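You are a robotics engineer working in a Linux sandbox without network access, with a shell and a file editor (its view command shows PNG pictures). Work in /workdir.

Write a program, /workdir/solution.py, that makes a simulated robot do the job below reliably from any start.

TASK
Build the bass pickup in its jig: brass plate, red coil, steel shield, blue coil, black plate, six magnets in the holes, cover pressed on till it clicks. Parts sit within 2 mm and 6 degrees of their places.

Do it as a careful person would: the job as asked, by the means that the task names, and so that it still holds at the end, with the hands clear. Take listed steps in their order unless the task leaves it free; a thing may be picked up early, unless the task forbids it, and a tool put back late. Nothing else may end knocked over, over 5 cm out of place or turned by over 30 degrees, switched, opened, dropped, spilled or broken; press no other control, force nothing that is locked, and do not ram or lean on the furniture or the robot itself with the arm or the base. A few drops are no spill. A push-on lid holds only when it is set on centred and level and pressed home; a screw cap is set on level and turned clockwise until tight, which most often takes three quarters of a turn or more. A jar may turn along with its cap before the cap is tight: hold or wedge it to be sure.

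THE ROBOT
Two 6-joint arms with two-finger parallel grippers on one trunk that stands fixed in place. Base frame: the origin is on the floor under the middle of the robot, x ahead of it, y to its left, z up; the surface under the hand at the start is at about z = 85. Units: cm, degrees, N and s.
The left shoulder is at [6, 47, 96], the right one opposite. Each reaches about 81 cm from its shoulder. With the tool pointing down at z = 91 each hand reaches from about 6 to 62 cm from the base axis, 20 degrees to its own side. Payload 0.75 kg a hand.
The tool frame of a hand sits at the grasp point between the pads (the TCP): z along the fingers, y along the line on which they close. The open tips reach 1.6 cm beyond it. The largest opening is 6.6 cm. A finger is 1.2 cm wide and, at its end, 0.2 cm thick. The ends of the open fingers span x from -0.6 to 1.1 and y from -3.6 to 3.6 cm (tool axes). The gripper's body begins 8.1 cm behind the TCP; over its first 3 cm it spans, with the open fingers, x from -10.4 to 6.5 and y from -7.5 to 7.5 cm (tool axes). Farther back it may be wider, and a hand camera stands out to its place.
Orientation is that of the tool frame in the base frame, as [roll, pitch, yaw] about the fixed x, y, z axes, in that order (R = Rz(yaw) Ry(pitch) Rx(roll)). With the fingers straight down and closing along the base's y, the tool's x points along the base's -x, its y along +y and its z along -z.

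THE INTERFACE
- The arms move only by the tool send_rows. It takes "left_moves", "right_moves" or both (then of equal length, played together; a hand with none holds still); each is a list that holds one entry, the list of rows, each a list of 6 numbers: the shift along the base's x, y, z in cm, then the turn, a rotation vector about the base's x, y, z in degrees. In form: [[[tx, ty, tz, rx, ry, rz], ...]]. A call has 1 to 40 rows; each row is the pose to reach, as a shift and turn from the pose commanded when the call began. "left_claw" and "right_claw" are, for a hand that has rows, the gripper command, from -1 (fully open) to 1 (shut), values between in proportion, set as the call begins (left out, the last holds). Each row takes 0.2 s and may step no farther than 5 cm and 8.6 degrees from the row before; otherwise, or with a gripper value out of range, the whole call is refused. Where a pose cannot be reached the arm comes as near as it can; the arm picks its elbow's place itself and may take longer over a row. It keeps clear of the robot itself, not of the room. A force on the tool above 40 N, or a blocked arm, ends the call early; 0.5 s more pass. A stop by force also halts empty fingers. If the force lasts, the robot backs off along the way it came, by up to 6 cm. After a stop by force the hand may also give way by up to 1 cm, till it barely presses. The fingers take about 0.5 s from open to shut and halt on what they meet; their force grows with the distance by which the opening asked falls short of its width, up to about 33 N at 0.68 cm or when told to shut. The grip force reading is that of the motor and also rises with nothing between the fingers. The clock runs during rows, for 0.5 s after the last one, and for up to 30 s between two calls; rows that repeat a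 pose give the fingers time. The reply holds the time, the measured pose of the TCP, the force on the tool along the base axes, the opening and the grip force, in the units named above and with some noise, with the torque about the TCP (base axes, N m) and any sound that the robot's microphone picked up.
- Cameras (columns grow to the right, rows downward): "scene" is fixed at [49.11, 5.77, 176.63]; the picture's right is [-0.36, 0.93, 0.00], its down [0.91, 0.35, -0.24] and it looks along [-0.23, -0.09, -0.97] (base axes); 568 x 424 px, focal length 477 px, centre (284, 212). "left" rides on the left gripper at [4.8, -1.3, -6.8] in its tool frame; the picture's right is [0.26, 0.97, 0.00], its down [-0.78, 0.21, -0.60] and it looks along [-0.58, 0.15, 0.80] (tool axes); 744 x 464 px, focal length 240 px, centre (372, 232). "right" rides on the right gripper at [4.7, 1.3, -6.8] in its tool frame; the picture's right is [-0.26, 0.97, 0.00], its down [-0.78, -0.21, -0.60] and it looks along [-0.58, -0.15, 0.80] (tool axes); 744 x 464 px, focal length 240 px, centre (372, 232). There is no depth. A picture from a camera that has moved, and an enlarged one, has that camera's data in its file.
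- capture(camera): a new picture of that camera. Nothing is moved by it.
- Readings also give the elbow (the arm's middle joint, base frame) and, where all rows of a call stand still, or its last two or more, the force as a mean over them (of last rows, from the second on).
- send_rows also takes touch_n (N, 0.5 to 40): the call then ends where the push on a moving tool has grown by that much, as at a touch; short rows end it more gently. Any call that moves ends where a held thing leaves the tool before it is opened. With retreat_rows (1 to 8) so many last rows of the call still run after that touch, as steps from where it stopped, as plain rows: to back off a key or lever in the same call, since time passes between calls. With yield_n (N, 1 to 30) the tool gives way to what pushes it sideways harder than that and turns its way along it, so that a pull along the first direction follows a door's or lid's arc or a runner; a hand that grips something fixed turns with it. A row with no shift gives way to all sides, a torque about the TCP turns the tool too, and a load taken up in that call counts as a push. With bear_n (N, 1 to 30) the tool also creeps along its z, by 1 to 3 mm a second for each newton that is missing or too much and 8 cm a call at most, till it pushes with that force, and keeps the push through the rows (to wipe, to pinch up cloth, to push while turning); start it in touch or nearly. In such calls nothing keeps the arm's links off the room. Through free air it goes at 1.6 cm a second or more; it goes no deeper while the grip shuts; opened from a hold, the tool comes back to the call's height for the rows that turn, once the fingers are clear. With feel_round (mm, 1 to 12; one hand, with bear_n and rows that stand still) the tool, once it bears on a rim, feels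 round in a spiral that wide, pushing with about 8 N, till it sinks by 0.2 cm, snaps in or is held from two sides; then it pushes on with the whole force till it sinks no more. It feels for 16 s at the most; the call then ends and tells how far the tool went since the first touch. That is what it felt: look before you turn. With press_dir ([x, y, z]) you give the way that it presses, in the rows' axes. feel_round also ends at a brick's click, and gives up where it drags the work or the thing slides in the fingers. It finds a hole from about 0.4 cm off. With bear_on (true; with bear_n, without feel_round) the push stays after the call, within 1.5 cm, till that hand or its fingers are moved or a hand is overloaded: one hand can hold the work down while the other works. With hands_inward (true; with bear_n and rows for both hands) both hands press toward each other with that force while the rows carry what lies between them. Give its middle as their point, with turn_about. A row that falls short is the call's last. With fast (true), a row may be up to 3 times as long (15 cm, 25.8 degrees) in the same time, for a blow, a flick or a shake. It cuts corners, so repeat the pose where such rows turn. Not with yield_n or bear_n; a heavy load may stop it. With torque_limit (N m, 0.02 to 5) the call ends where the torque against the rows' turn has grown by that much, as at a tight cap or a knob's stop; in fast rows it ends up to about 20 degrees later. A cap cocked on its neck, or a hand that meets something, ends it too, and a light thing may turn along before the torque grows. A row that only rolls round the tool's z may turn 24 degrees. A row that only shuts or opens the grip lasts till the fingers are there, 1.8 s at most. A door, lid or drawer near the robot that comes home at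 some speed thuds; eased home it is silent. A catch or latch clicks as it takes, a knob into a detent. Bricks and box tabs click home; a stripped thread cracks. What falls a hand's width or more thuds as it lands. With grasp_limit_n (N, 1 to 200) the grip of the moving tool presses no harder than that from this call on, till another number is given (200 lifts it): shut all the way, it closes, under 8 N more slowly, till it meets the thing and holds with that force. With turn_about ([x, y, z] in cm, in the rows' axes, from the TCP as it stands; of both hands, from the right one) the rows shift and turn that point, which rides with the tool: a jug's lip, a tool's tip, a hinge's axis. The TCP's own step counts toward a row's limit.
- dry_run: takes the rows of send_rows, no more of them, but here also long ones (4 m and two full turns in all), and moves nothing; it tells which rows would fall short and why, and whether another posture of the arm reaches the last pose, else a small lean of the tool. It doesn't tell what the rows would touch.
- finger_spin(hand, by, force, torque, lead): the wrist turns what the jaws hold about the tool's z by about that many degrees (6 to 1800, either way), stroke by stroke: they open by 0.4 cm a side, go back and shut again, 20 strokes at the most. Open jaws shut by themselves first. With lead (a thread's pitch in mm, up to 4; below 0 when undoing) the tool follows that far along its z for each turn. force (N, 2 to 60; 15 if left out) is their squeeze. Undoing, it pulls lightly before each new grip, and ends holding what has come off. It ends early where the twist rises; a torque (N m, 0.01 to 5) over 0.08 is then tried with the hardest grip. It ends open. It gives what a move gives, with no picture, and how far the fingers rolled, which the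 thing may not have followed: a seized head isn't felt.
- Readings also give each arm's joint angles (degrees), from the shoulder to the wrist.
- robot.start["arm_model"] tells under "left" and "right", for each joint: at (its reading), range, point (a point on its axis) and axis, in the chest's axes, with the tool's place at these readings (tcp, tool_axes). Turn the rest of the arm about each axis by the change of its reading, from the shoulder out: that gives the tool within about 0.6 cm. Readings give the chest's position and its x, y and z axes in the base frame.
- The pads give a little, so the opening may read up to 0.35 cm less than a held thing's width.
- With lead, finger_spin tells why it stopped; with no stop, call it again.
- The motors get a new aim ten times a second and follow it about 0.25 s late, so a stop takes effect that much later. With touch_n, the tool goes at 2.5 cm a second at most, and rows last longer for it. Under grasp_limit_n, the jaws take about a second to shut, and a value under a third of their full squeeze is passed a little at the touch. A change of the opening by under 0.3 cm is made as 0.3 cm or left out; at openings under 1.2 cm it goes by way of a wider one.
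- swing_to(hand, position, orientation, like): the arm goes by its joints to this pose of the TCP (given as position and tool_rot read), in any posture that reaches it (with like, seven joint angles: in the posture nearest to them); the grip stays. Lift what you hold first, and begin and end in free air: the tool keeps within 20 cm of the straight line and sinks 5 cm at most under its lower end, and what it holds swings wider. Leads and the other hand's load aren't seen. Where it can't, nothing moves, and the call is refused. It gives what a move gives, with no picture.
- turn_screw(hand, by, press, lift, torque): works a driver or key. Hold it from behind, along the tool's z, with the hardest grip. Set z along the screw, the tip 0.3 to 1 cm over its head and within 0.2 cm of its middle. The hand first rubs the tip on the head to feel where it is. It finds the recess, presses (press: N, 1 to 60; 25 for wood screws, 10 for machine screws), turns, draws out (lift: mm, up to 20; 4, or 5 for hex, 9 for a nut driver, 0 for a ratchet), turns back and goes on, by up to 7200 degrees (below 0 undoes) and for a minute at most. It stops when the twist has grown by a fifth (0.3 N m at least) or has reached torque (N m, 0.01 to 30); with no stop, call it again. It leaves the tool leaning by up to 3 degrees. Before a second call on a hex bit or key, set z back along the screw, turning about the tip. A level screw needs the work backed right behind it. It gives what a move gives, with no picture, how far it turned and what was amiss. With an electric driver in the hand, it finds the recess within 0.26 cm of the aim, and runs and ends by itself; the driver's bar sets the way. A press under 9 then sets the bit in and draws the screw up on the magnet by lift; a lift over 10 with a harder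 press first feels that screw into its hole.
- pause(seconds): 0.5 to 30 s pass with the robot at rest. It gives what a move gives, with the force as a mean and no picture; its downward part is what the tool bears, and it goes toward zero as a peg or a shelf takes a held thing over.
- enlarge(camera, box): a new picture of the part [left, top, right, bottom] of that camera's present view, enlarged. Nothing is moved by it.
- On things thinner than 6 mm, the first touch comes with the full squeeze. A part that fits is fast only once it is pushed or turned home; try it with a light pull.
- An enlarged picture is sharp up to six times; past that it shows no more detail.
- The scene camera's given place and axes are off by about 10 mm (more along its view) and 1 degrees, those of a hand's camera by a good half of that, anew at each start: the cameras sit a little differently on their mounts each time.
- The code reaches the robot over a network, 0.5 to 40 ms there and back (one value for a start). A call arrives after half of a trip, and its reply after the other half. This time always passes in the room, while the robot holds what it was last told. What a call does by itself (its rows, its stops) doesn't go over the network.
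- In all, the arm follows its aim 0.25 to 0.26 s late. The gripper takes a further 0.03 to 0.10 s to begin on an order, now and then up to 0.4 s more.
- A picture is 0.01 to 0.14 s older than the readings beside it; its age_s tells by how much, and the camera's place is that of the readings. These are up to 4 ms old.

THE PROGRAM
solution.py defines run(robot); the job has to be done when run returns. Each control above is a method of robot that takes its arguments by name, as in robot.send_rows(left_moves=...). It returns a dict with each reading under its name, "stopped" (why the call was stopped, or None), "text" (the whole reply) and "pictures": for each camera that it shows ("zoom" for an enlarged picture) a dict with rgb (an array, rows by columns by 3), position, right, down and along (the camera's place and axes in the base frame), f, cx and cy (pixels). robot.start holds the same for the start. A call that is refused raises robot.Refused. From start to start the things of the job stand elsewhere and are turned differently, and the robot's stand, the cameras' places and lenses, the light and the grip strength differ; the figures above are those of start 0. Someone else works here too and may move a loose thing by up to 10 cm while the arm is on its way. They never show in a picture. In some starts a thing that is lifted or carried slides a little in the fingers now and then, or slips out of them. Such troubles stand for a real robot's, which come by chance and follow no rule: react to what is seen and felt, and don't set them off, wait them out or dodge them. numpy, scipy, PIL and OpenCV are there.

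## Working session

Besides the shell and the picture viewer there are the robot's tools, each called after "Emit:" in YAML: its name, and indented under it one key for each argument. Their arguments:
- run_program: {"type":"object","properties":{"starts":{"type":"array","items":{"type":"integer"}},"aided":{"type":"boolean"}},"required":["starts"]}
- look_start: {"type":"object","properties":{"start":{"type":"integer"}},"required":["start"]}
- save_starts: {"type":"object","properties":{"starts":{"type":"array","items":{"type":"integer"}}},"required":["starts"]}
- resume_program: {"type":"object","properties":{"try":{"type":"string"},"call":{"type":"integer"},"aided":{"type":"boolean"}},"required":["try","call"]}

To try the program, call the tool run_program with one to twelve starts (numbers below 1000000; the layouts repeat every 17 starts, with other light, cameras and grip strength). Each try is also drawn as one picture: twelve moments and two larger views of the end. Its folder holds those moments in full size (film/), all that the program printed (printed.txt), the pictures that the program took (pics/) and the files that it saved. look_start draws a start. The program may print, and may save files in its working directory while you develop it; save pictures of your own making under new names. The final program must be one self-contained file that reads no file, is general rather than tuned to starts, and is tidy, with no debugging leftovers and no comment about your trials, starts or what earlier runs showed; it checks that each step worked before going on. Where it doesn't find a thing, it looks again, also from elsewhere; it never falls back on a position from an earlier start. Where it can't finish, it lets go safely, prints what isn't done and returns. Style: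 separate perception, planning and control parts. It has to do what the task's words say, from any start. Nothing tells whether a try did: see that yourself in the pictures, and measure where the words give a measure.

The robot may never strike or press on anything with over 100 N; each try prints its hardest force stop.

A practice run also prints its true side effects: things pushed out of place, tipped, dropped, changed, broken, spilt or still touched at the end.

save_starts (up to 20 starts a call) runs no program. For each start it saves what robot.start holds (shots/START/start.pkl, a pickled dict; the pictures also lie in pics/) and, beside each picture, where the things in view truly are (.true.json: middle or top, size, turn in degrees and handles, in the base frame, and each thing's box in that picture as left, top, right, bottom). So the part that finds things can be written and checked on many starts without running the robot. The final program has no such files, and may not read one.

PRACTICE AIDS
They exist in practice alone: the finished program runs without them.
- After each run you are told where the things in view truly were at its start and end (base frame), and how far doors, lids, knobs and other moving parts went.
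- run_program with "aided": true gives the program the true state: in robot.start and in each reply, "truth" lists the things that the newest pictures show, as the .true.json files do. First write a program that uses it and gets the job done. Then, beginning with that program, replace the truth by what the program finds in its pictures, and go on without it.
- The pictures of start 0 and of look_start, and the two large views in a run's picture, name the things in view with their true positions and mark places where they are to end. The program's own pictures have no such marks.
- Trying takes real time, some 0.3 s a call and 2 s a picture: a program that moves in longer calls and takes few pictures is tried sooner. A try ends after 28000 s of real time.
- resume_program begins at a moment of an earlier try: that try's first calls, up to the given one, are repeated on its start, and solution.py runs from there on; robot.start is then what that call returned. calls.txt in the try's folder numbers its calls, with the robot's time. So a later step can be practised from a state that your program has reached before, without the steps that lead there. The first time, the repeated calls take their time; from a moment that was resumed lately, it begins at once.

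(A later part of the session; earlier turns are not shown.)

View /workdir/dev/a.png

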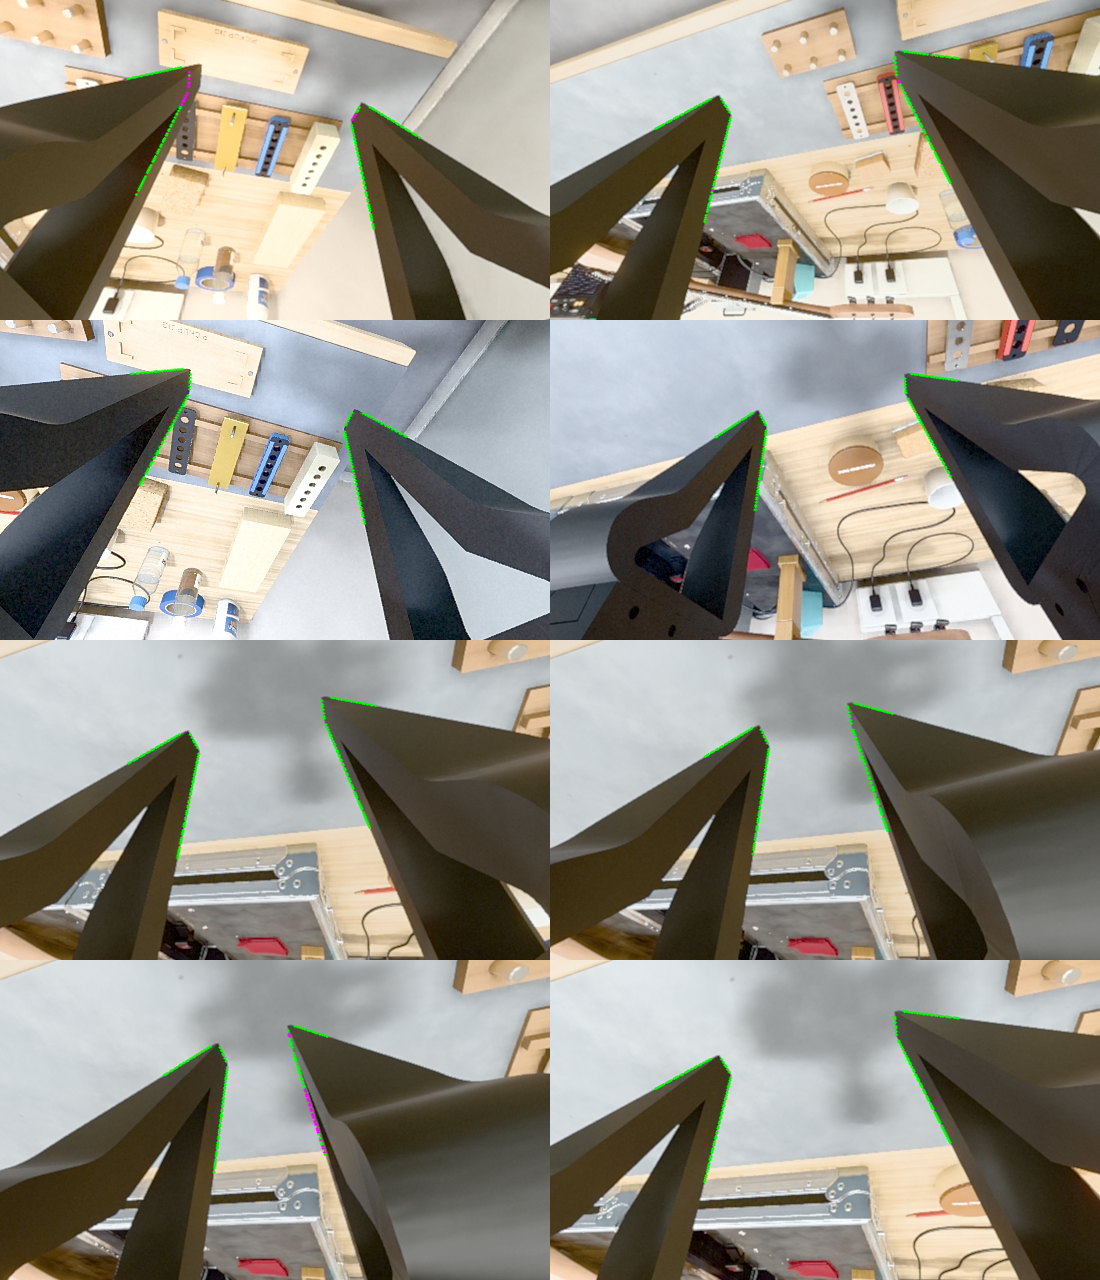

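```bash
cd /workdir && ls -la . src dev runs && cat src/a_geo.py src/b_shapes.py
```

```text
.:
total 44
drwxr-xr-x  8 agent agent 4096 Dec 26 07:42 .
drwxr-xr-x 22 root  root  4096 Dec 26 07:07 ..
drwxr-xr-x  2 agent agent 4096 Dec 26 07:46 dev
drwxr-xr-x  2 agent agent 4096 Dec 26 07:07 pics
drwxr-xr-x  8 agent agent 4096 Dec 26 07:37 runs
drwxr-xr-x 19 agent agent 4096 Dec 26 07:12 shots
-rw-r--r--  1 agent agent 6437 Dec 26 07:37 solution.py
drwxr-xr-x  2 agent agent 4096 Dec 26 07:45 src
drwxr-xr-x  3 agent agent 4096 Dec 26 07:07 start0

dev:
total 11900
drwxr-xr-x 2 agent agent    4096 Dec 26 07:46 .
drwxr-xr-x 8 agent agent    4096 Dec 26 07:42 ..
-rw-r--r-- 1 agent agent 1881660 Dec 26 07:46 a.png
-rw-r--r-- 1 agent agent     800 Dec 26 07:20 an1.py
-rw-r--r-- 1 agent agent    1979 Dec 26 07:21 an2.py
-rw-r--r-- 1 agent agent     730 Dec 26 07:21 an3.py
-rw-r--r-- 1 agent agent    1130 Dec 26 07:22 an4.py
-rw-r--r-- 1 agent agent     650 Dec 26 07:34 an5.py
-rw-r--r-- 1 agent agent 1589804 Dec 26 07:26 b.png
-rw-r--r-- 1 agent agent 2164376 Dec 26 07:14 c.png
-rw-r--r-- 1 agent agent    5777 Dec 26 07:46 cams.pkl
-rw-r--r-- 1 agent agent    1501 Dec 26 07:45 common.py
-rw-r--r-- 1 agent agent    3753 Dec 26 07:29 ctl0.py
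-rw-r--r-- 1 agent agent    1462 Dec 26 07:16 exp_head.py
-rw-r--r-- 1 agent agent    2892 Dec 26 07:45 fing.py
-rw-r--r-- 1 agent agent    1172 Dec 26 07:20 kin.py
-rw-r--r-- 1 agent agent     628 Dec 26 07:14 mont.py
-rw-r--r-- 1 agent agent     855 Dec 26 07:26 pic.py
-rw-r--r-- 1 agent agent 3390861 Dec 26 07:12 sheet0.png
-rw-r--r-- 1 agent agent 3083849 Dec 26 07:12 sheet1.png

runs:
total 32
drwxr-xr-x 8 agent agent 4096 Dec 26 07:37 .
drwxr-xr-x 8 agent agent 4096 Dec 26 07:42 ..
drwxr-xr-x 4 agent agent 4096 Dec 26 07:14 002_start0
drwxr-xr-x 4 agent agent 4096 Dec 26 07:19 003_start0
drwxr-xr-x 4 agent agent 4096 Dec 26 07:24 004_start0
drwxr-xr-x 4 agent agent 4096 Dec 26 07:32 005_start0
drwxr-xr-x 4 agent agent 4096 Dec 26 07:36 006_start1
drwxr-xr-x 4 agent agent 4096 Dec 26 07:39 007_start2

src:
total 36
drwxr-xr-x 2 agent agent  4096 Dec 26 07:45 .
drwxr-xr-x 8 agent agent  4096 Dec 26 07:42 ..
-rw-r--r-- 1 agent agent  1836 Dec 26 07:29 a_geo.py
-rw-r--r-- 1 agent agent  6243 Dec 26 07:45 b_shapes.py
-rw-r--r-- 1 agent agent 12492 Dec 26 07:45 c_vision.py
import cv2
import numpy as np
from scipy.spatial.transform import Rotation


# ======================================================================================
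# Rigid-body helpers. Poses are 4x4 matrices; lengths are in cm and angles in degrees.
# ======================================================================================

def turn(vector):
    """Rotation matrix of a rotation vector."""
    return cv2.Rodrigues(np.radians(np.asarray(vector, float)))[0]


def turn_vector(matrix):
    return Rotation.from_matrix(matrix).as_rotvec(degrees=True)


def pose(position=(0, 0, 0), rotation=None):
    result = np.eye(4)
    result[:3, 3] = position
    if rotation is not None:
        result[:3, :3] = rotation
    return result


def flat_pose(position, yaw):
    return pose(position, turn([0, 0, yaw]))


def inverse(frame):
    rotation = frame[:3, :3].T
    return pose(-rotation @ frame[:3, 3], rotation)


def apply(frame, points):
    return np.asarray(points, float) @ frame[:3, :3].T + frame[:3, 3]


def difference(goal, frame):
    """Shift and turn, in the outer axes, that take frame to goal."""
    return np.r_[goal[:3, 3] - frame[:3, 3], turn_vector(goal[:3, :3] @ frame[:3, :3].T)]


def moved(frame, step):
    """Frame shifted and turned about its own origin, in the outer axes."""
    rotation = turn(step[3:]) @ frame[:3, :3] if len(step) > 3 else frame[:3, :3]
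    return pose(frame[:3, 3] + step[:3], rotation)


def raised(frame, height):
    return moved(frame, [0, 0, height])


def yaw_of(frame):
    return np.degrees(np.arctan2(frame[1, 0], frame[0, 0]))


def lean_of(frame):
    return np.degrees(np.arccos(np.clip(frame[2, 2], -1, 1)))


def wrap(angle, period=360.0):
    return (angle + period / 2) % period - period / 2


def norm(vector):
    return float(np.linalg.norm(vector))


# ======================================================================================
# What the things look like. A thing's frame sits in the middle of its underside, with x
# along its length and z up.
# ======================================================================================

BENCH = 85.0
SAMPLE = 0.06                       # spacing of the points along a modelled edge
HOLES = (np.arange(6) - 2.5) * 1.7  # places of the magnet holes along a part
PIN_X, PIN_RADIUS, PIN_TOP = 5.6, 0.19, 2.9
MAGNET_RADIUS, MAGNET_LENGTH = 0.475, 2.8
SOCKETS = [(x, y, 0.5) for y in (-1.9, 1.9) for x in (-4.0, 0.0, 4.0)]


class Shape:
    """The edges by which a thing is recognised and the blocks with which it hides others."""

    def __init__(self, length, width, height):
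        self.size = np.array([length, width, height])
        self.edges = np.zeros((0, 12))  # point, tangent, wall's normal, wall's height, trust, at foot
        self.posts = []                 # upright cylinders: x, y, radius, foot, top
        self.blocks = []                # lowest and highest corner

    def add(self, points, tangents, wall, trust, foot_trust=0.0):
        """Edges that run anticlockwise round a face, with a wall of that height below."""
        count = len(points)
        normals = np.cross(tangents, [0, 0, 1])
        top = np.c_[points, tangents, normals, np.tile([wall, trust, 0], (count, 1))]
        foot = np.c_[points - [0, 0, wall], tangents, normals, np.tile([-wall, foot_trust, 1], (count, 1))]
        self.edges = np.vstack([self.edges] + [top] * (trust > 0) + [foot] * (foot_trust > 0))

    def line(self, start, end, wall=0.0, trust=1.0, foot_trust=0.0):
        start, end = np.array(start, float), np.array(end, float)
        count = max(1, round(norm(end - start) / SAMPLE))
        points = start + np.outer((np.arange(count) + 0.5) / count, end - start)
        self.add(points, np.tile((end - start) / norm(end - start), (count, 1)), wall, trust, foot_trust)

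    def arc(self, centre, radius, first=0, last=360, wall=0.0, trust=1.0, foot_trust=0.0):
        count = max(1, round(radius * np.radians(abs(last - first)) / SAMPLE))
        angles = np.radians(first + (last - first) * (np.arange(count) + 0.5) / count)
        outward = np.c_[np.cos(angles), np.sin(angles), np.zeros(count)]
        tangents = np.sign(last - first) * np.cross([0, 0, 1], outward)
        self.add(np.array(centre) + radius * outward, tangents, wall, trust, foot_trust)

    def hole(self, centre, radius, wall, trust=1.0):
        self.arc(centre, radius, 360, 0, wall, trust)

    def outline(self, centre, length, width, corner=0.0, wall=0.0, trust=1.0, foot_trust=0.0):
        inset = max(corner, 0.08)
        for quarter in range(4):
            frame = flat_pose(centre, 90 * quarter)
            out, along = (length / 2, width / 2) if quarter % 2 == 0 else (width / 2, length / 2)
            self.line(*apply(frame, [[out, inset - along, 0], [out, along - inset, 0]]), wall, trust, foot_trust)
            if corner:
                middle = apply(frame, [out - corner, along - corner, 0])
                self.arc(middle, corner, 90 * quarter, 90 * quarter + 90, wall, trust, foot_trust)

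    def block(self, x, y, length, width, foot, top):
        self.blocks.append([[x - length / 2, y - width / 2, foot], [x + length / 2, y + width / 2, top]])

    def post(self, x, y, radius, foot, top):
        self.posts.append((x, y, radius, foot, top))
        self.block(x, y, 1.7 * radius, 1.7 * radius, foot, top)


def layer_shape(height, foot_trust=0.0, stripes=False):
    shape = Shape(12.2, 2.7, height)
    shape.outline((0, 0, height), 12.2, 2.7, 0.5, height, foot_trust=foot_trust)
    shape.block(0, 0, 12.2, 2.7, 0, height)
    for x in HOLES:
        shape.hole((x, 0, height), 0.51, height)
    for side in (-1, 1):
        shape.hole((side * PIN_X, 0, height), 0.23, height)
        if stripes:
            shape.outline((0, side * 0.97, height), 10.4, 0.58)
    return shape


def brass_shape():
    shape = Shape(13.2, 3.4, 0.3)
    shape.outline((0, 0, 0.3), 13.2, 3.4, 0, 0.3, foot_trust=0.5)
    shape.block(0, 0, 13.2, 3.4, 0, 0.3)
    for side in (-1, 1):
        shape.post(side * PIN_X, 0, PIN_RADIUS, 0.3, PIN_TOP - 0.25)
    return shape


def cover_shape():
    shape = Shape(13.0, 3.4, 2.7)
    shape.outline((0, 0, 2.7), 13.0, 3.4, 0.3, 2.7, foot_trust=0.5)
    shape.block(0, 0, 13.0, 3.4, 0, 2.7)
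    for x in HOLES:
        shape.hole((x, 0, 2.7), 0.53, 0.15)
    return shape


def magnet_shape():
    shape = Shape(2 * MAGNET_RADIUS, 2 * MAGNET_RADIUS, MAGNET_LENGTH)
    shape.arc((0, 0, MAGNET_LENGTH - 0.08), MAGNET_RADIUS, wall=2.7)
    shape.arc((0, 0, MAGNET_LENGTH), MAGNET_RADIUS - 0.08, trust=0.5)
    shape.post(0, 0, MAGNET_RADIUS, 0.1, MAGNET_LENGTH - 0.1)
    return shape


def jig_shape():
    shape = Shape(17.0, 6.4, 1.0)
    shape.outline((0, 0, 1.0), 17.0, 6.4, 0, 1.0)
    shape.block(0, 0, 17.0, 6.4, 0, 1.0)
    for end in (-1, 1):
        shape.arc((end * 7.87, 0, 1.03), 0.35)
        for side in (-1, 1):
            for x, y, length, width in ((6.92, 1.36, 0.4, 1.62), (6.11, 1.97, 1.22, 0.4)):
                shape.outline((end * x, side * y, 1.3), length, width, 0, 0.3, 0.3)
                shape.block(end * x, side * y, length, width, 1.0, 1.3)
    return shape


def parts_rack_shape():
    shape = Shape(38.0, 13.6, 1.3)
    shape.outline((0, 0, 0.4), 38.0, 13.6, 0, 0.4)
    shape.block(0, 0, 38.0, 13.6, 0, 0.4)
    for side in (-1, 1):
        shape.outline((0, side * 4.2, 1.3), 38.0, 1.0, 0, 0.9, 0.6)
        shape.block(0, side * 4.2, 38.0, 1.0, 0.4, 1.3)
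    return shape


def magnet_rack_shape():
    shape = Shape(11.6, 6.8, 1.4)
    shape.outline((0, 0, 1.4), 11.6, 6.8, 0, 1.4)
    shape.block(0, 0, 11.6, 6.8, 0, 1.4)
    return shape


SHAPES = {
    'jig': jig_shape(),
    'parts rack': parts_rack_shape(),
    'magnet rack': magnet_rack_shape(),
    'brass plate': brass_shape(),
    'red coil': layer_shape(1.0, stripes=True),
    'steel shield': layer_shape(0.2),
    'blue coil': layer_shape(1.0, stripes=True),
    'black plate': layer_shape(0.2, foot_trust=1.0),
    'cover': cover_shape(),
    'magnet': magnet_shape(),
}
```

```bash
cd /workdir && cat src/c_vision.py dev/common.py dev/ctl0.py dev/fing.py
```

```text
# ======================================================================================
# Perception, part 1: fitting modelled edges to pictures.
# ======================================================================================

class Thing:
    """A shape at a pose; doubt is the spread of that pose's shift and turn."""

    def __init__(self, name, frame, doubt=(0, 0, 0, 0, 0, 0), shape=None):
        self.name = name
        self.shape = shape or SHAPES[name]
        self.frame = frame
        self.doubt = np.array(doubt, float)
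        self.seen = 0.0     # length of its edges in view at the last fit, in pixels
        self.support = 0.0  # share of that length which the picture bore out


class View:
    """One picture, ready for the search for edges."""

    def __init__(self, picture):
        axes = np.array([picture['right'], picture['down'], picture['along']], float).T
        self.camera = pose(picture['position'], Rotation.from_matrix(axes).as_matrix())
        self.focal = float(picture['f'])
        self.centre = np.array([picture['cx'], picture['cy']], float)
        self.rgb = np.asarray(picture['rgb'], np.uint8)
        self.size = np.array(self.rgb.shape[1::-1])
        self.free = np.ones(self.rgb.shape[:2], np.uint8)
        smooth = cv2.GaussianBlur(self.rgb.astype(np.float32), (0, 0), 0.8)
        scale = 1 / (8 * (40 + 0.4 * cv2.GaussianBlur(smooth.mean(axis=2), (0, 0), 3)))[..., None]
        across = cv2.Sobel(smooth, cv2.CV_32F, 1, 0) * scale
        down = cv2.Sobel(smooth, cv2.CV_32F, 0, 1) * scale
        # Squared contrast, with the edge's direction as a doubled angle.
        self.contrast = np.dstack([(across ** 2 - down ** 2).sum(axis=2), 2 * (across * down).sum(axis=2)])

    def pixels(self, local):
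        return self.centre + self.focal * local[..., :2] / np.maximum(local[..., 2:], 0.05)

    def project(self, points, camera):
        return self.pixels(apply(inverse(camera), points))

    def sample(self, image, pixels):
        grid = (pixels - 0.5).astype(np.float32)
        return cv2.remap(image, grid[..., 0], grid[..., 1], cv2.INTER_LINEAR, borderMode=cv2.BORDER_CONSTANT)

    def shows(self, pixels, margin=3):
        inside = np.all((pixels > margin) & (pixels < self.size - margin), axis=-1)
        cells = np.clip(pixels, 0, self.size - 1).astype(int)
        return inside & (self.free[cells[..., 1], cells[..., 0]] > 0)

    def blank(self, corners):
        cv2.fillPoly(self.free, [np.clip(corners, -5000, 5000).astype(np.int32)], 0)

    def field(self, blur):
        """Edge directions, all of about equal strength, spread over that many pixels."""
        strength = np.linalg.norm(self.contrast, axis=2, keepdims=True)
        return cv2.GaussianBlur(self.contrast / (strength + 0.06 ** 2) * self.free[..., None], (0, 0), blur)

    def nearest_edges(self, pixels, normals, reach):
        """Offset along each normal to the likeliest edge, and how clear that edge is."""
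        steps = np.arange(-np.ceil(reach) - 1, np.ceil(reach) + 1.1, 0.5 if reach < 4 else 1.0)
        contrast = self.sample(self.contrast, pixels[:, None] + steps[:, None] * normals[:, None])
        strength = np.sqrt(np.maximum(0, np.einsum('nsk,nk->ns', contrast, doubled(normals))))
        before, here, after = strength[:, :-2], strength[:, 1:-1], strength[:, 2:]
        clear = np.where((here >= before) & (here > after), here ** 2 / (here ** 2 + 0.05 ** 2), 0)
        best = np.argmax(clear * np.sqrt(here) * np.exp(-0.5 * (steps[1:-1] / (0.6 * reach)) ** 2), axis=1)
        rows = np.arange(len(pixels))
        before, here, after = before[rows, best], here[rows, best], after[rows, best]
        between = np.clip(0.5 * (after - before) / (2 * here - before - after + 1e-9), -0.5, 0.5)
        return steps[best + 1] + between * (steps[1] - steps[0]), clear[rows, best]


def doubled(normals):
    return np.stack([normals[..., 0] ** 2 - normals[..., 1] ** 2, 2 * normals[..., 0] * normals[..., 1]], axis=-1)


def hidden(points, eye, thing, margin):
    """Whether the thing's blocks, grown by the margin, stand between the eye and each point."""
    if not thing.shape.blocks:
        return np.zeros(len(points), bool)
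    inward = inverse(thing.frame)
    start = apply(inward, eye)
    rays = apply(inward, points) - start
    blocks = np.array(thing.shape.blocks) + np.outer([-1, 1], [margin, margin, -0.02]) - start
    cuts = blocks[None] / np.where(np.abs(rays) < 1e-9, 1e-9, rays)[:, None, None]
    enter, leave = cuts.min(axis=2).max(axis=2), cuts.max(axis=2).min(axis=2)
    return np.any((enter < leave) & (enter < 1) & (leave > 0), axis=1)


def post_edges(shape, eye):
    """The outlines that the shape's cylinders show to an eye given in its frame."""
    rows = []
    for x, y, radius, foot, top in shape.posts:
        heights = np.arange(foot + SAMPLE, top, SAMPLE)
        distance = np.hypot(eye[0] - x, eye[1] - y)
        if distance > 1.5 * radius:
            for side in (-1, 1):
                angle = np.arctan2(eye[1] - y, eye[0] - x) + side * np.arccos(radius / distance)
                edge = np.tile([x + radius * np.cos(angle), y + radius * np.sin(angle), 0,
                                0, 0, 1, 0, 0, 0, 0, 1, 0], (len(heights), 1))
                edge[:, 2] = heights
                rows.append(edge)
    return rows


def image_normals(view, camera, points, tangents):
    """Pixels of the points, the edges' normals there and the pixels that one sample spans."""
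    pixels = view.project(points, camera)
    along = view.project(points + SAMPLE * tangents, camera) - pixels
    span = np.linalg.norm(along, axis=1) + 1e-9
    return pixels, along[:, ::-1] * [1, -1] / span[:, None], span


def visible_edges(view, camera, thing, others, spacing=2.5):
    """Points, tangents and weights of the thing's edges that can be told apart in the view."""
    eye = apply(inverse(thing.frame), camera[:3, 3])
    edges = np.vstack([thing.shape.edges] + post_edges(thing.shape, eye))
    local_camera = inverse(thing.frame) @ camera
    pixels, normals, span = image_normals(view, local_camera, edges[:, :3], edges[:, 3:6])
    wall = np.abs(np.sum(normals * (view.project(edges[:, :3] - np.outer(edges[:, 9], [0, 0, 1]), local_camera)
                                    - pixels), axis=1))
    facing = np.sum(edges[:, 6:9] * (eye - edges[:, :3]), axis=1) > 0
    usable = np.where(edges[:, 11] > 0, facing & ((wall > 3.5) | (edges[:, 10] >= 1)),
                      ~facing | (wall < 0.7) | (wall > 3.5))
    usable &= view.shows(pixels) & (apply(inverse(local_camera), edges[:, :3])[:, 2] > 1)
    chosen = np.flatnonzero(usable)
    travelled = np.cumsum(np.minimum(span[chosen], spacing)) // spacing
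    edges = edges[chosen[np.diff(travelled, prepend=0) > 0]]
    points = apply(thing.frame, edges[:, :3])
    shown = ~hidden(points, camera[:3, 3], thing, -0.15)
    for other in others:
        if other is not thing:
            shown &= ~hidden(points, camera[:3, 3], other, 0.08)
    return edges[shown, :3], edges[shown, 3:6], edges[shown, 10]


def measure(view, camera, frame, edges, reach):
    """Pixel offsets of the edges, their weights, and the offsets' change with a shift of each point."""
    points, tangents = apply(frame, edges[0]), edges[1] @ frame[:3, :3].T
    pixels, normals, _ = image_normals(view, camera, points, tangents)
    offsets, clear = view.nearest_edges(pixels, normals, reach)
    local = apply(inverse(camera), points)
    slope = np.c_[normals, -np.sum(normals * local[:, :2], axis=1) / local[:, 2]] * view.focal / local[:, 2:]
    return points, offsets, clear * edges[2], slope @ camera[:3, :3].T


def fit(views, camera, camera_doubt, things, blockers=(), reaches=(6, 4, 2.5, 2, 1.5)):
    """Adjust the camera and the things, each within its doubt, till their edges match the views.

    The views share one camera. Returns the camera; the things are changed in place.
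    """
    frames = [camera] + [thing.frame for thing in things]
    priors = list(frames)
    doubt = np.concatenate([camera_doubt] + [thing.doubt for thing in things])
    stiffness = 1 / np.maximum(doubt, 1e-5) ** 2
    for index, reach in enumerate(reaches):
        if index in (0, len(reaches) - 2):
            edges = [[visible_edges(view, frames[0], thing, list(things) + list(blockers)) for view in views]
                     for thing in things]
        rows, offsets, weights, owners = [], [], [], []
        for number in range(len(things)):
            for view, shown in zip(views, edges[number]):
                if len(shown[0]):
                    frame = frames[number + 1]
                    points, offset, weight, slope = measure(view, frames[0], frame, shown, reach)
                    row = np.zeros((len(points), len(doubt)))
                    row[:, :6] = -np.c_[slope, np.radians(np.cross(points - frames[0][:3, 3], slope))]
                    row[:, 6 * number + 6:6 * number + 12] = np.c_[
                        slope, np.radians(np.cross(points - frame[:3, 3], slope))]
                    rows.append(row), offsets.append(offset), weights.append(weight)
                    owners.append(np.c_[np.full(len(points), number), shown[2]])
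        if not rows:
            for thing in things:
                thing.seen = thing.support = 0.0
            return camera
        rows, offsets, weights, owners = map(np.concatenate, (rows, offsets, weights, owners))
        pull = stiffness * np.concatenate([difference(prior, frame) for prior, frame in zip(priors, frames)])
        step = np.zeros(len(doubt))
        for width in (0.7, 0.45, 0.3):
            robust = weights / (1 + ((offsets - rows @ step) / (width * reach)) ** 2) ** 2 / 1.5 ** 2
            step = np.linalg.solve(rows.T @ (rows * robust[:, None]) + np.diag(stiffness),
                                   rows.T @ (robust * offsets) + pull)
        frames = [moved(frame, part) for frame, part in zip(frames, step.reshape(-1, 6))]
        for thing, frame in zip(things, frames[1:]):
            thing.frame = frame
    agreed = weights * (np.abs(offsets - rows @ step) < 1.0)
    for number, thing in enumerate(things):
        own = owners[:, 0] == number
        thing.seen = 2.5 * owners[own, 1].sum()
        thing.support = agreed[own].sum() / max(owners[own, 1].sum(), 1.0)
    return frames[0]


def best_motions(view, camera, things, blockers, motions, blur, count=1):
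    """The rigid motions of all the things together under which their edges match best."""
    points, tangents, weights = [], [], []
    for thing in things:
        edges = visible_edges(view, camera, thing, list(things) + list(blockers), spacing=3.0)
        points.append(apply(thing.frame, edges[0]))
        tangents.append(edges[1] @ thing.frame[:3, :3].T)
        weights.append(edges[2])
    keep = slice(None, None, 1 + sum(map(len, points)) // 300)
    points, tangents, weights = (np.concatenate(part)[keep] for part in (points, tangents, weights))
    if len(points) < 5:
        return [np.eye(4)]
    directions = doubled(image_normals(view, camera, points, tangents)[1]) * weights[:, None]
    field, scores = view.field(blur), []
    for batch in np.array_split(inverse(camera) @ motions, 1 + len(motions) // 2000):
        local = points @ batch[:, :3, :3].transpose(0, 2, 1) + batch[:, None, :3, 3]
        scores.append(np.einsum('mnk,nk->m', view.sample(field, view.pixels(local)), directions))
    scores, best = np.concatenate(scores), []
    probes = points[::max(1, len(points) // 8)]
    landing = view.project(probes @ motions[:, :3, :3].transpose(0, 2, 1) + motions[:, None, :3, 3], camera)
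    for _ in range(count):
        top = np.argmax(scores)
        best.append(motions[top])
        scores[np.linalg.norm(landing - landing[top], axis=2).mean(axis=1) < 4 * blur] = -np.inf
    return best


def motion_grid(centre, spans, steps, axes=np.eye(3)):
    """All shifts along, and turns about, the axes through the centre, within the six spans."""
    ranges = [np.arange(-round(span / step), round(span / step) + 1) * step if span else [0.0]
              for span, step in zip(spans, steps)]
    grid = np.stack(np.meshgrid(*ranges, indexing='ij'), axis=-1).reshape(-1, 6)
    motions = np.tile(np.eye(4), (len(grid), 1, 1))
    motions[:, :3, :3] = Rotation.from_rotvec(grid[:, 3:] @ axes.T, degrees=True).as_matrix()
    motions[:, :3, 3] = centre + grid[:, :3] @ axes.T - motions[:, :3, :3] @ centre
    return motions

import sys,pickle,json,time,glob
def src(*names):
    return '\n'.join(open(f).read() for n in names for f in sorted(glob.glob('/workdir/src/%s*.py'%n)))
def draw(view,camera,things,blockers=(),s=2,gamma=1):
    im=cv2.resize((255*(view.rgb/255.)**gamma).astype(np.uint8),None,fx=s,fy=s,interpolation=cv2.INTER_CUBIC)
    for t in things:
        e=visible_edges(view,camera,t,list(things)+list(blockers))
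        if not len(e[0]): continue
        pts,off,w,_=measure(view,camera,t.frame,e,2)
        for p,o,ww in zip(view.project(pts,camera),off,w/e[2]):
            c=(0,255,0) if abs(o)<1 and ww>.3 else (255,0,255)
            cv2.circle(im,(int((p[0]*s-.5)*16),int((p[1]*s-.5)*16)),12,c,-1,cv2.LINE_AA,4)
    return im
def save(ims,fn,cols=2):
    h=max(i.shape[0] for i in ims);w=max(i.shape[1] for i in ims)
    ims=[np.pad(i,((0,h-i.shape[0]),(0,w-i.shape[1]),(0,0))) for i in ims]
    ims+= [0*ims[0]]*(-len(ims)%cols)
    cv2.imwrite(fn,np.vstack([np.hstack(ims[k:k+cols]) for k in range(0,len(ims),cols)])[:,:,::-1])
def truth(i):
    T={}
    for c in ['scene','left','right']:
        for t in json.load(open(f'/workdir/shots/{i}/pics/000_{c}.true.json'))['things']: T[(t['name'],tuple(t['centre']))]=t
    out=[]
    for t in T.values():
        n={'pole magnet':'magnet','pickup cover':'cover','pickup parts rack':'parts rack'}.get(t['name'],t['name'])
        if n in SHAPES: out.append(Thing(n,flat_pose([t['centre'][0],t['centre'][1],t['foot_top_z'][0]],t['yaw'])))
    return out
import pickle,time
LOG=[]
JOINTS = [0, 1, 3, 4, 5, 6]
class Kinematics:
    def __init__(self, model, chest):
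        self.zero = np.array(model['at'])[JOINTS]
        self.points = np.array(model['point'])[JOINTS] + chest
        axes = np.array(model['axis'])[JOINTS]
        self.axes = axes / np.linalg.norm(axes, axis=1)[:, None]
        self.home = pose(np.array(model['tcp']) + chest, Rotation.from_matrix(np.array(model['tool_axes']).T).as_matrix())
    def forward(self, joints):
        frame, axes, points = np.eye(4), [], []
        for axis, point, angle in zip(self.axes, self.points, joints - self.zero):
            axes.append(frame[:3, :3] @ axis)
            points.append(apply(frame, point))
            rotation = turn(axis * angle)
            frame = frame @ pose(point - rotation @ point, rotation)
        frame = frame @ self.home
        return frame, np.c_[np.radians(np.cross(axes, frame[:3, 3] - np.array(points))), axes].T
    def solve(self, goal, joints):
        joints = np.array(joints, float)
        for _ in range(40):
            frame, jacobian = self.forward(joints)
            error = difference(goal, frame)
            if norm(error) < 1e-4: return joints
            step = np.linalg.solve(jacobian.T @ jacobian + 1e-6 * np.eye(6), jacobian.T @ error)
            joints += step / max(1, np.abs(step).max() / 15)
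        return None
SLACK=np.array([.12,1.3,.45,.1,.1,.15])
class Arm:
    def __init__(s, robot, side):
        s.robot, s.side = robot, side
        s.kin=Kinematics(robot.start['arm_model'][side], np.array(robot.start['chest position']))
        s.read(robot.start); s.aim=s.q.copy(); s.off=np.zeros(6)
    def read(s,r):
        q=np.array(r[s.side+'_joint angles'])[JOINTS]
        T=pose(r[s.side+'_position'],Rotation.from_euler('xyz',r[s.side+'_tool_rot'],degrees=True).as_matrix())
        F,Jm=s.kin.forward(q);w=np.array([250]*3+[30]*3)
        s.q=q+np.linalg.lstsq(np.r_[Jm*w[:,None],np.eye(6)*30],np.r_[difference(T,F)*w,np.zeros(6)],rcond=None)[0]
        s.T=s.kin.forward(s.q)[0]
        f=np.array(r[s.side+'_force']);m=r[s.side+'_torque']+np.cross(-T[:3,2]*.2,f)
        s.tau=Jm.T@np.r_[f*.573,m]
    def go(s,goal,claw=None,relax=True,tag='',speed=2.5,**kw):
        d=difference(goal,s.T);n=int(np.ceil(max(norm(d[:3])/speed,norm(d[3:])/6,1)))
        path=[s.q]
        for k in range(1,n+1): path.append(s.kin.solve(moved(s.T,d*k/n),path[-1]))
        aims=[];bias=np.clip(s.aim-s.q-s.off,-SLACK,SLACK);sg=np.zeros(6)
        for a,b in zip(path,path[1:]):
            mv=np.abs(b-a)>.03; sg=np.where(mv,np.sign(b-a),sg)
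            nb=np.where(mv,sg*SLACK,bias)
            if abs(nb[1]-bias[1])>.5: aims.append(a+s.off+np.where(np.arange(6)==1,nb,bias))
            bias=nb;aims.append(b+s.off+bias)
        aims.append(aims[-1]); far=aims[-1]
        if relax: aims.append(path[-1]+s.off+bias*[1,0,1,1,1,1])
        T0=s.kin.forward(s.aim)[0]
        rows=[difference(s.kin.forward(a)[0],T0).tolist() for a in aims]
        a={s.side+'_moves':[rows]}
        if claw is not None:a[s.side+'_claw']=claw
        q0=s.q;r=s.robot.send_rows(**a,**kw);s.read(r);s.aim=aims[-1]
        if r['stopped'] or 'reach' in r['text']: print(r['text'])
        err=path[-1]-s.q
        LOG.append(dict(side=s.side,tag=tag,q0=q0,goal=path[-1],q=s.q,aim=s.aim,far=far,sg=sg,off=s.off.copy(),tau=s.tau,err=difference(goal,s.T),T=s.T,r={k:v for k,v in r.items() if k not in('pictures','truth')}))
        pickle.dump(LOG,open('log.pkl','wb'))
        e=s.aim-s.q+s.tau/[6,2.64,3.5,2,3,1e9]
        s.off=s.off+np.array([.4,.6,.4,.4,.4,.4])*(e-s.off)
        return r
def down(p,yaw,tilt=0,roll=0): return pose(p,turn([0,0,yaw])@turn([0,-tilt,0])@turn([roll,0,0])@np.diag([-1.,1,-1]))
exec(open('dev/common.py').read());exec(src('a','b','c'))
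from scipy.optimize import least_squares as ls
np.set_printoptions(precision=3,suppress=True,linewidth=200)
def nominal(side):
    s=1 if side=='right' else -1
    R=np.array([[-0.2556*s,0.9667,0],[-0.7760,-0.2052*s,-0.5965],[-0.5766,-0.1525*s,0.8026]]).T
    return pose([4.8,1.3*s,-6.8],Rotation.from_matrix(R).as_matrix())
# A(x), B(x), ztip, line1 end (x,y) at z=-2.5 rel tip, line2 start y, line2 end(x,y)
G=np.array([.95,0,.0,-.85,.25,.15,1.45,1.3,.02,.3])
def lines(G,op):
    out=[]
    for s in(-1,1):
        y=lambda v:s*(op/2+v)
        out+=[([G[0],y(G[8]),1.6],[G[1],y(G[8]),1.6+G[2]],.1,.9),([G[1],y(G[8]),1.6+G[2]],[G[3],y(G[4]),-.9],.05,1.5),([G[0],y(G[5]),1.6],[G[6],y(G[7]),-.9],.05,.85)]
    return out
def pts(G,op):
    P=[];T=[]
    for a,b,t0,t1 in lines(G,op):
        a=np.array(a);b=np.array(b);n=int((t1-t0)*norm(b-a)/SAMPLE) if t1<.95 and t0>.08 else int((t1-t0)*45)
        n=12 if t0>.08 else n
        P.append(a+np.outer(np.linspace(t0,t1,n),b-a));T.append(np.tile((b-a)/norm(b-a),(n,1)))
    return np.vstack(P),np.vstack(T)
def shape(G,op):
    sh=Shape(0,0,0);P,T=pts(G,op);sh.add(P,T,0,1);return sh
data=[]
for i in range(17):
    d=pickle.load(open(f'shots/{i}/start.pkl','rb'))
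    for side in('left','right'): data.append([(i,side),View(d['pictures'][side]),d[side+'_opening']])
for p in pickle.load(open('runs/005_start0/pics.pkl','rb'))[:6]:
    if p['opening']>2: data.append([(0,'right'),View(p),p['opening']])
cams={}
for key,v,op in data:
    if key in cams: continue
    t=Thing('f',np.eye(4),shape=shape(G,op));c=nominal(key[1])
    m=best_motions(v,c,[t],[],motion_grid(np.zeros(3),[1.3,1.3,1.6,0,0,0],[.1,.1,.2,1,1,1],c[:3,:3]),2)[0]
    cams[key]=fit([v],inverse(m)@c,[.3,.3,.3,.5,.5,.5],[t])
keys=list(cams)
for it in range(4):
    M=[]
    for key,v,op in data:
        P,T=pts(G,op);px,n,_=image_normals(v,cams[key],P,T);off,cl=v.nearest_edges(px,n,3 if it<2 else 2)
        M.append((px+n*off[:,None],n,np.sqrt(cl*v.shows(px))))
    def f(x):
        g=x[:10];r=[]
        cs={k:moved(nominal(k[1]),x[10+6*j:16+6*j]) for j,k in enumerate(keys)}
        for (key,v,op),(u,n,w) in zip(data,M): r.append(w*np.sum(n*(v.project(pts(g,op)[0],cs[key])-u),1))
        return np.concatenate(r+[x[10:]/np.tile([.5,.5,.5,.5,.5,.5],len(keys)),(g-G)*.1])
    x0=np.r_[G,np.concatenate([difference(cams[k],nominal(k[1])) for k in keys])]
    r=ls(f,x0,loss='soft_l1',f_scale=.5,max_nfev=12);G=r.x[:10];X=r.x[10:].reshape(-1,6)
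    cams={k:moved(nominal(k[1]),X[j]) for j,k in enumerate(keys)}
    print(G,np.median(np.abs(r.fun)))
print(X.mean(0),X.std(0));print(X[:6]);print(X[0::2].mean(0),X[1::2].mean(0))
pickle.dump(cams,open('dev/cams.pkl','wb'))
save([draw(v,cams[k],[Thing('f',np.eye(4),shape=shape(G,op))],s=1,gamma=.6)[120:440,100:650] for k,v,op in data[:4]+data[-4:]],'dev/a.png')
```

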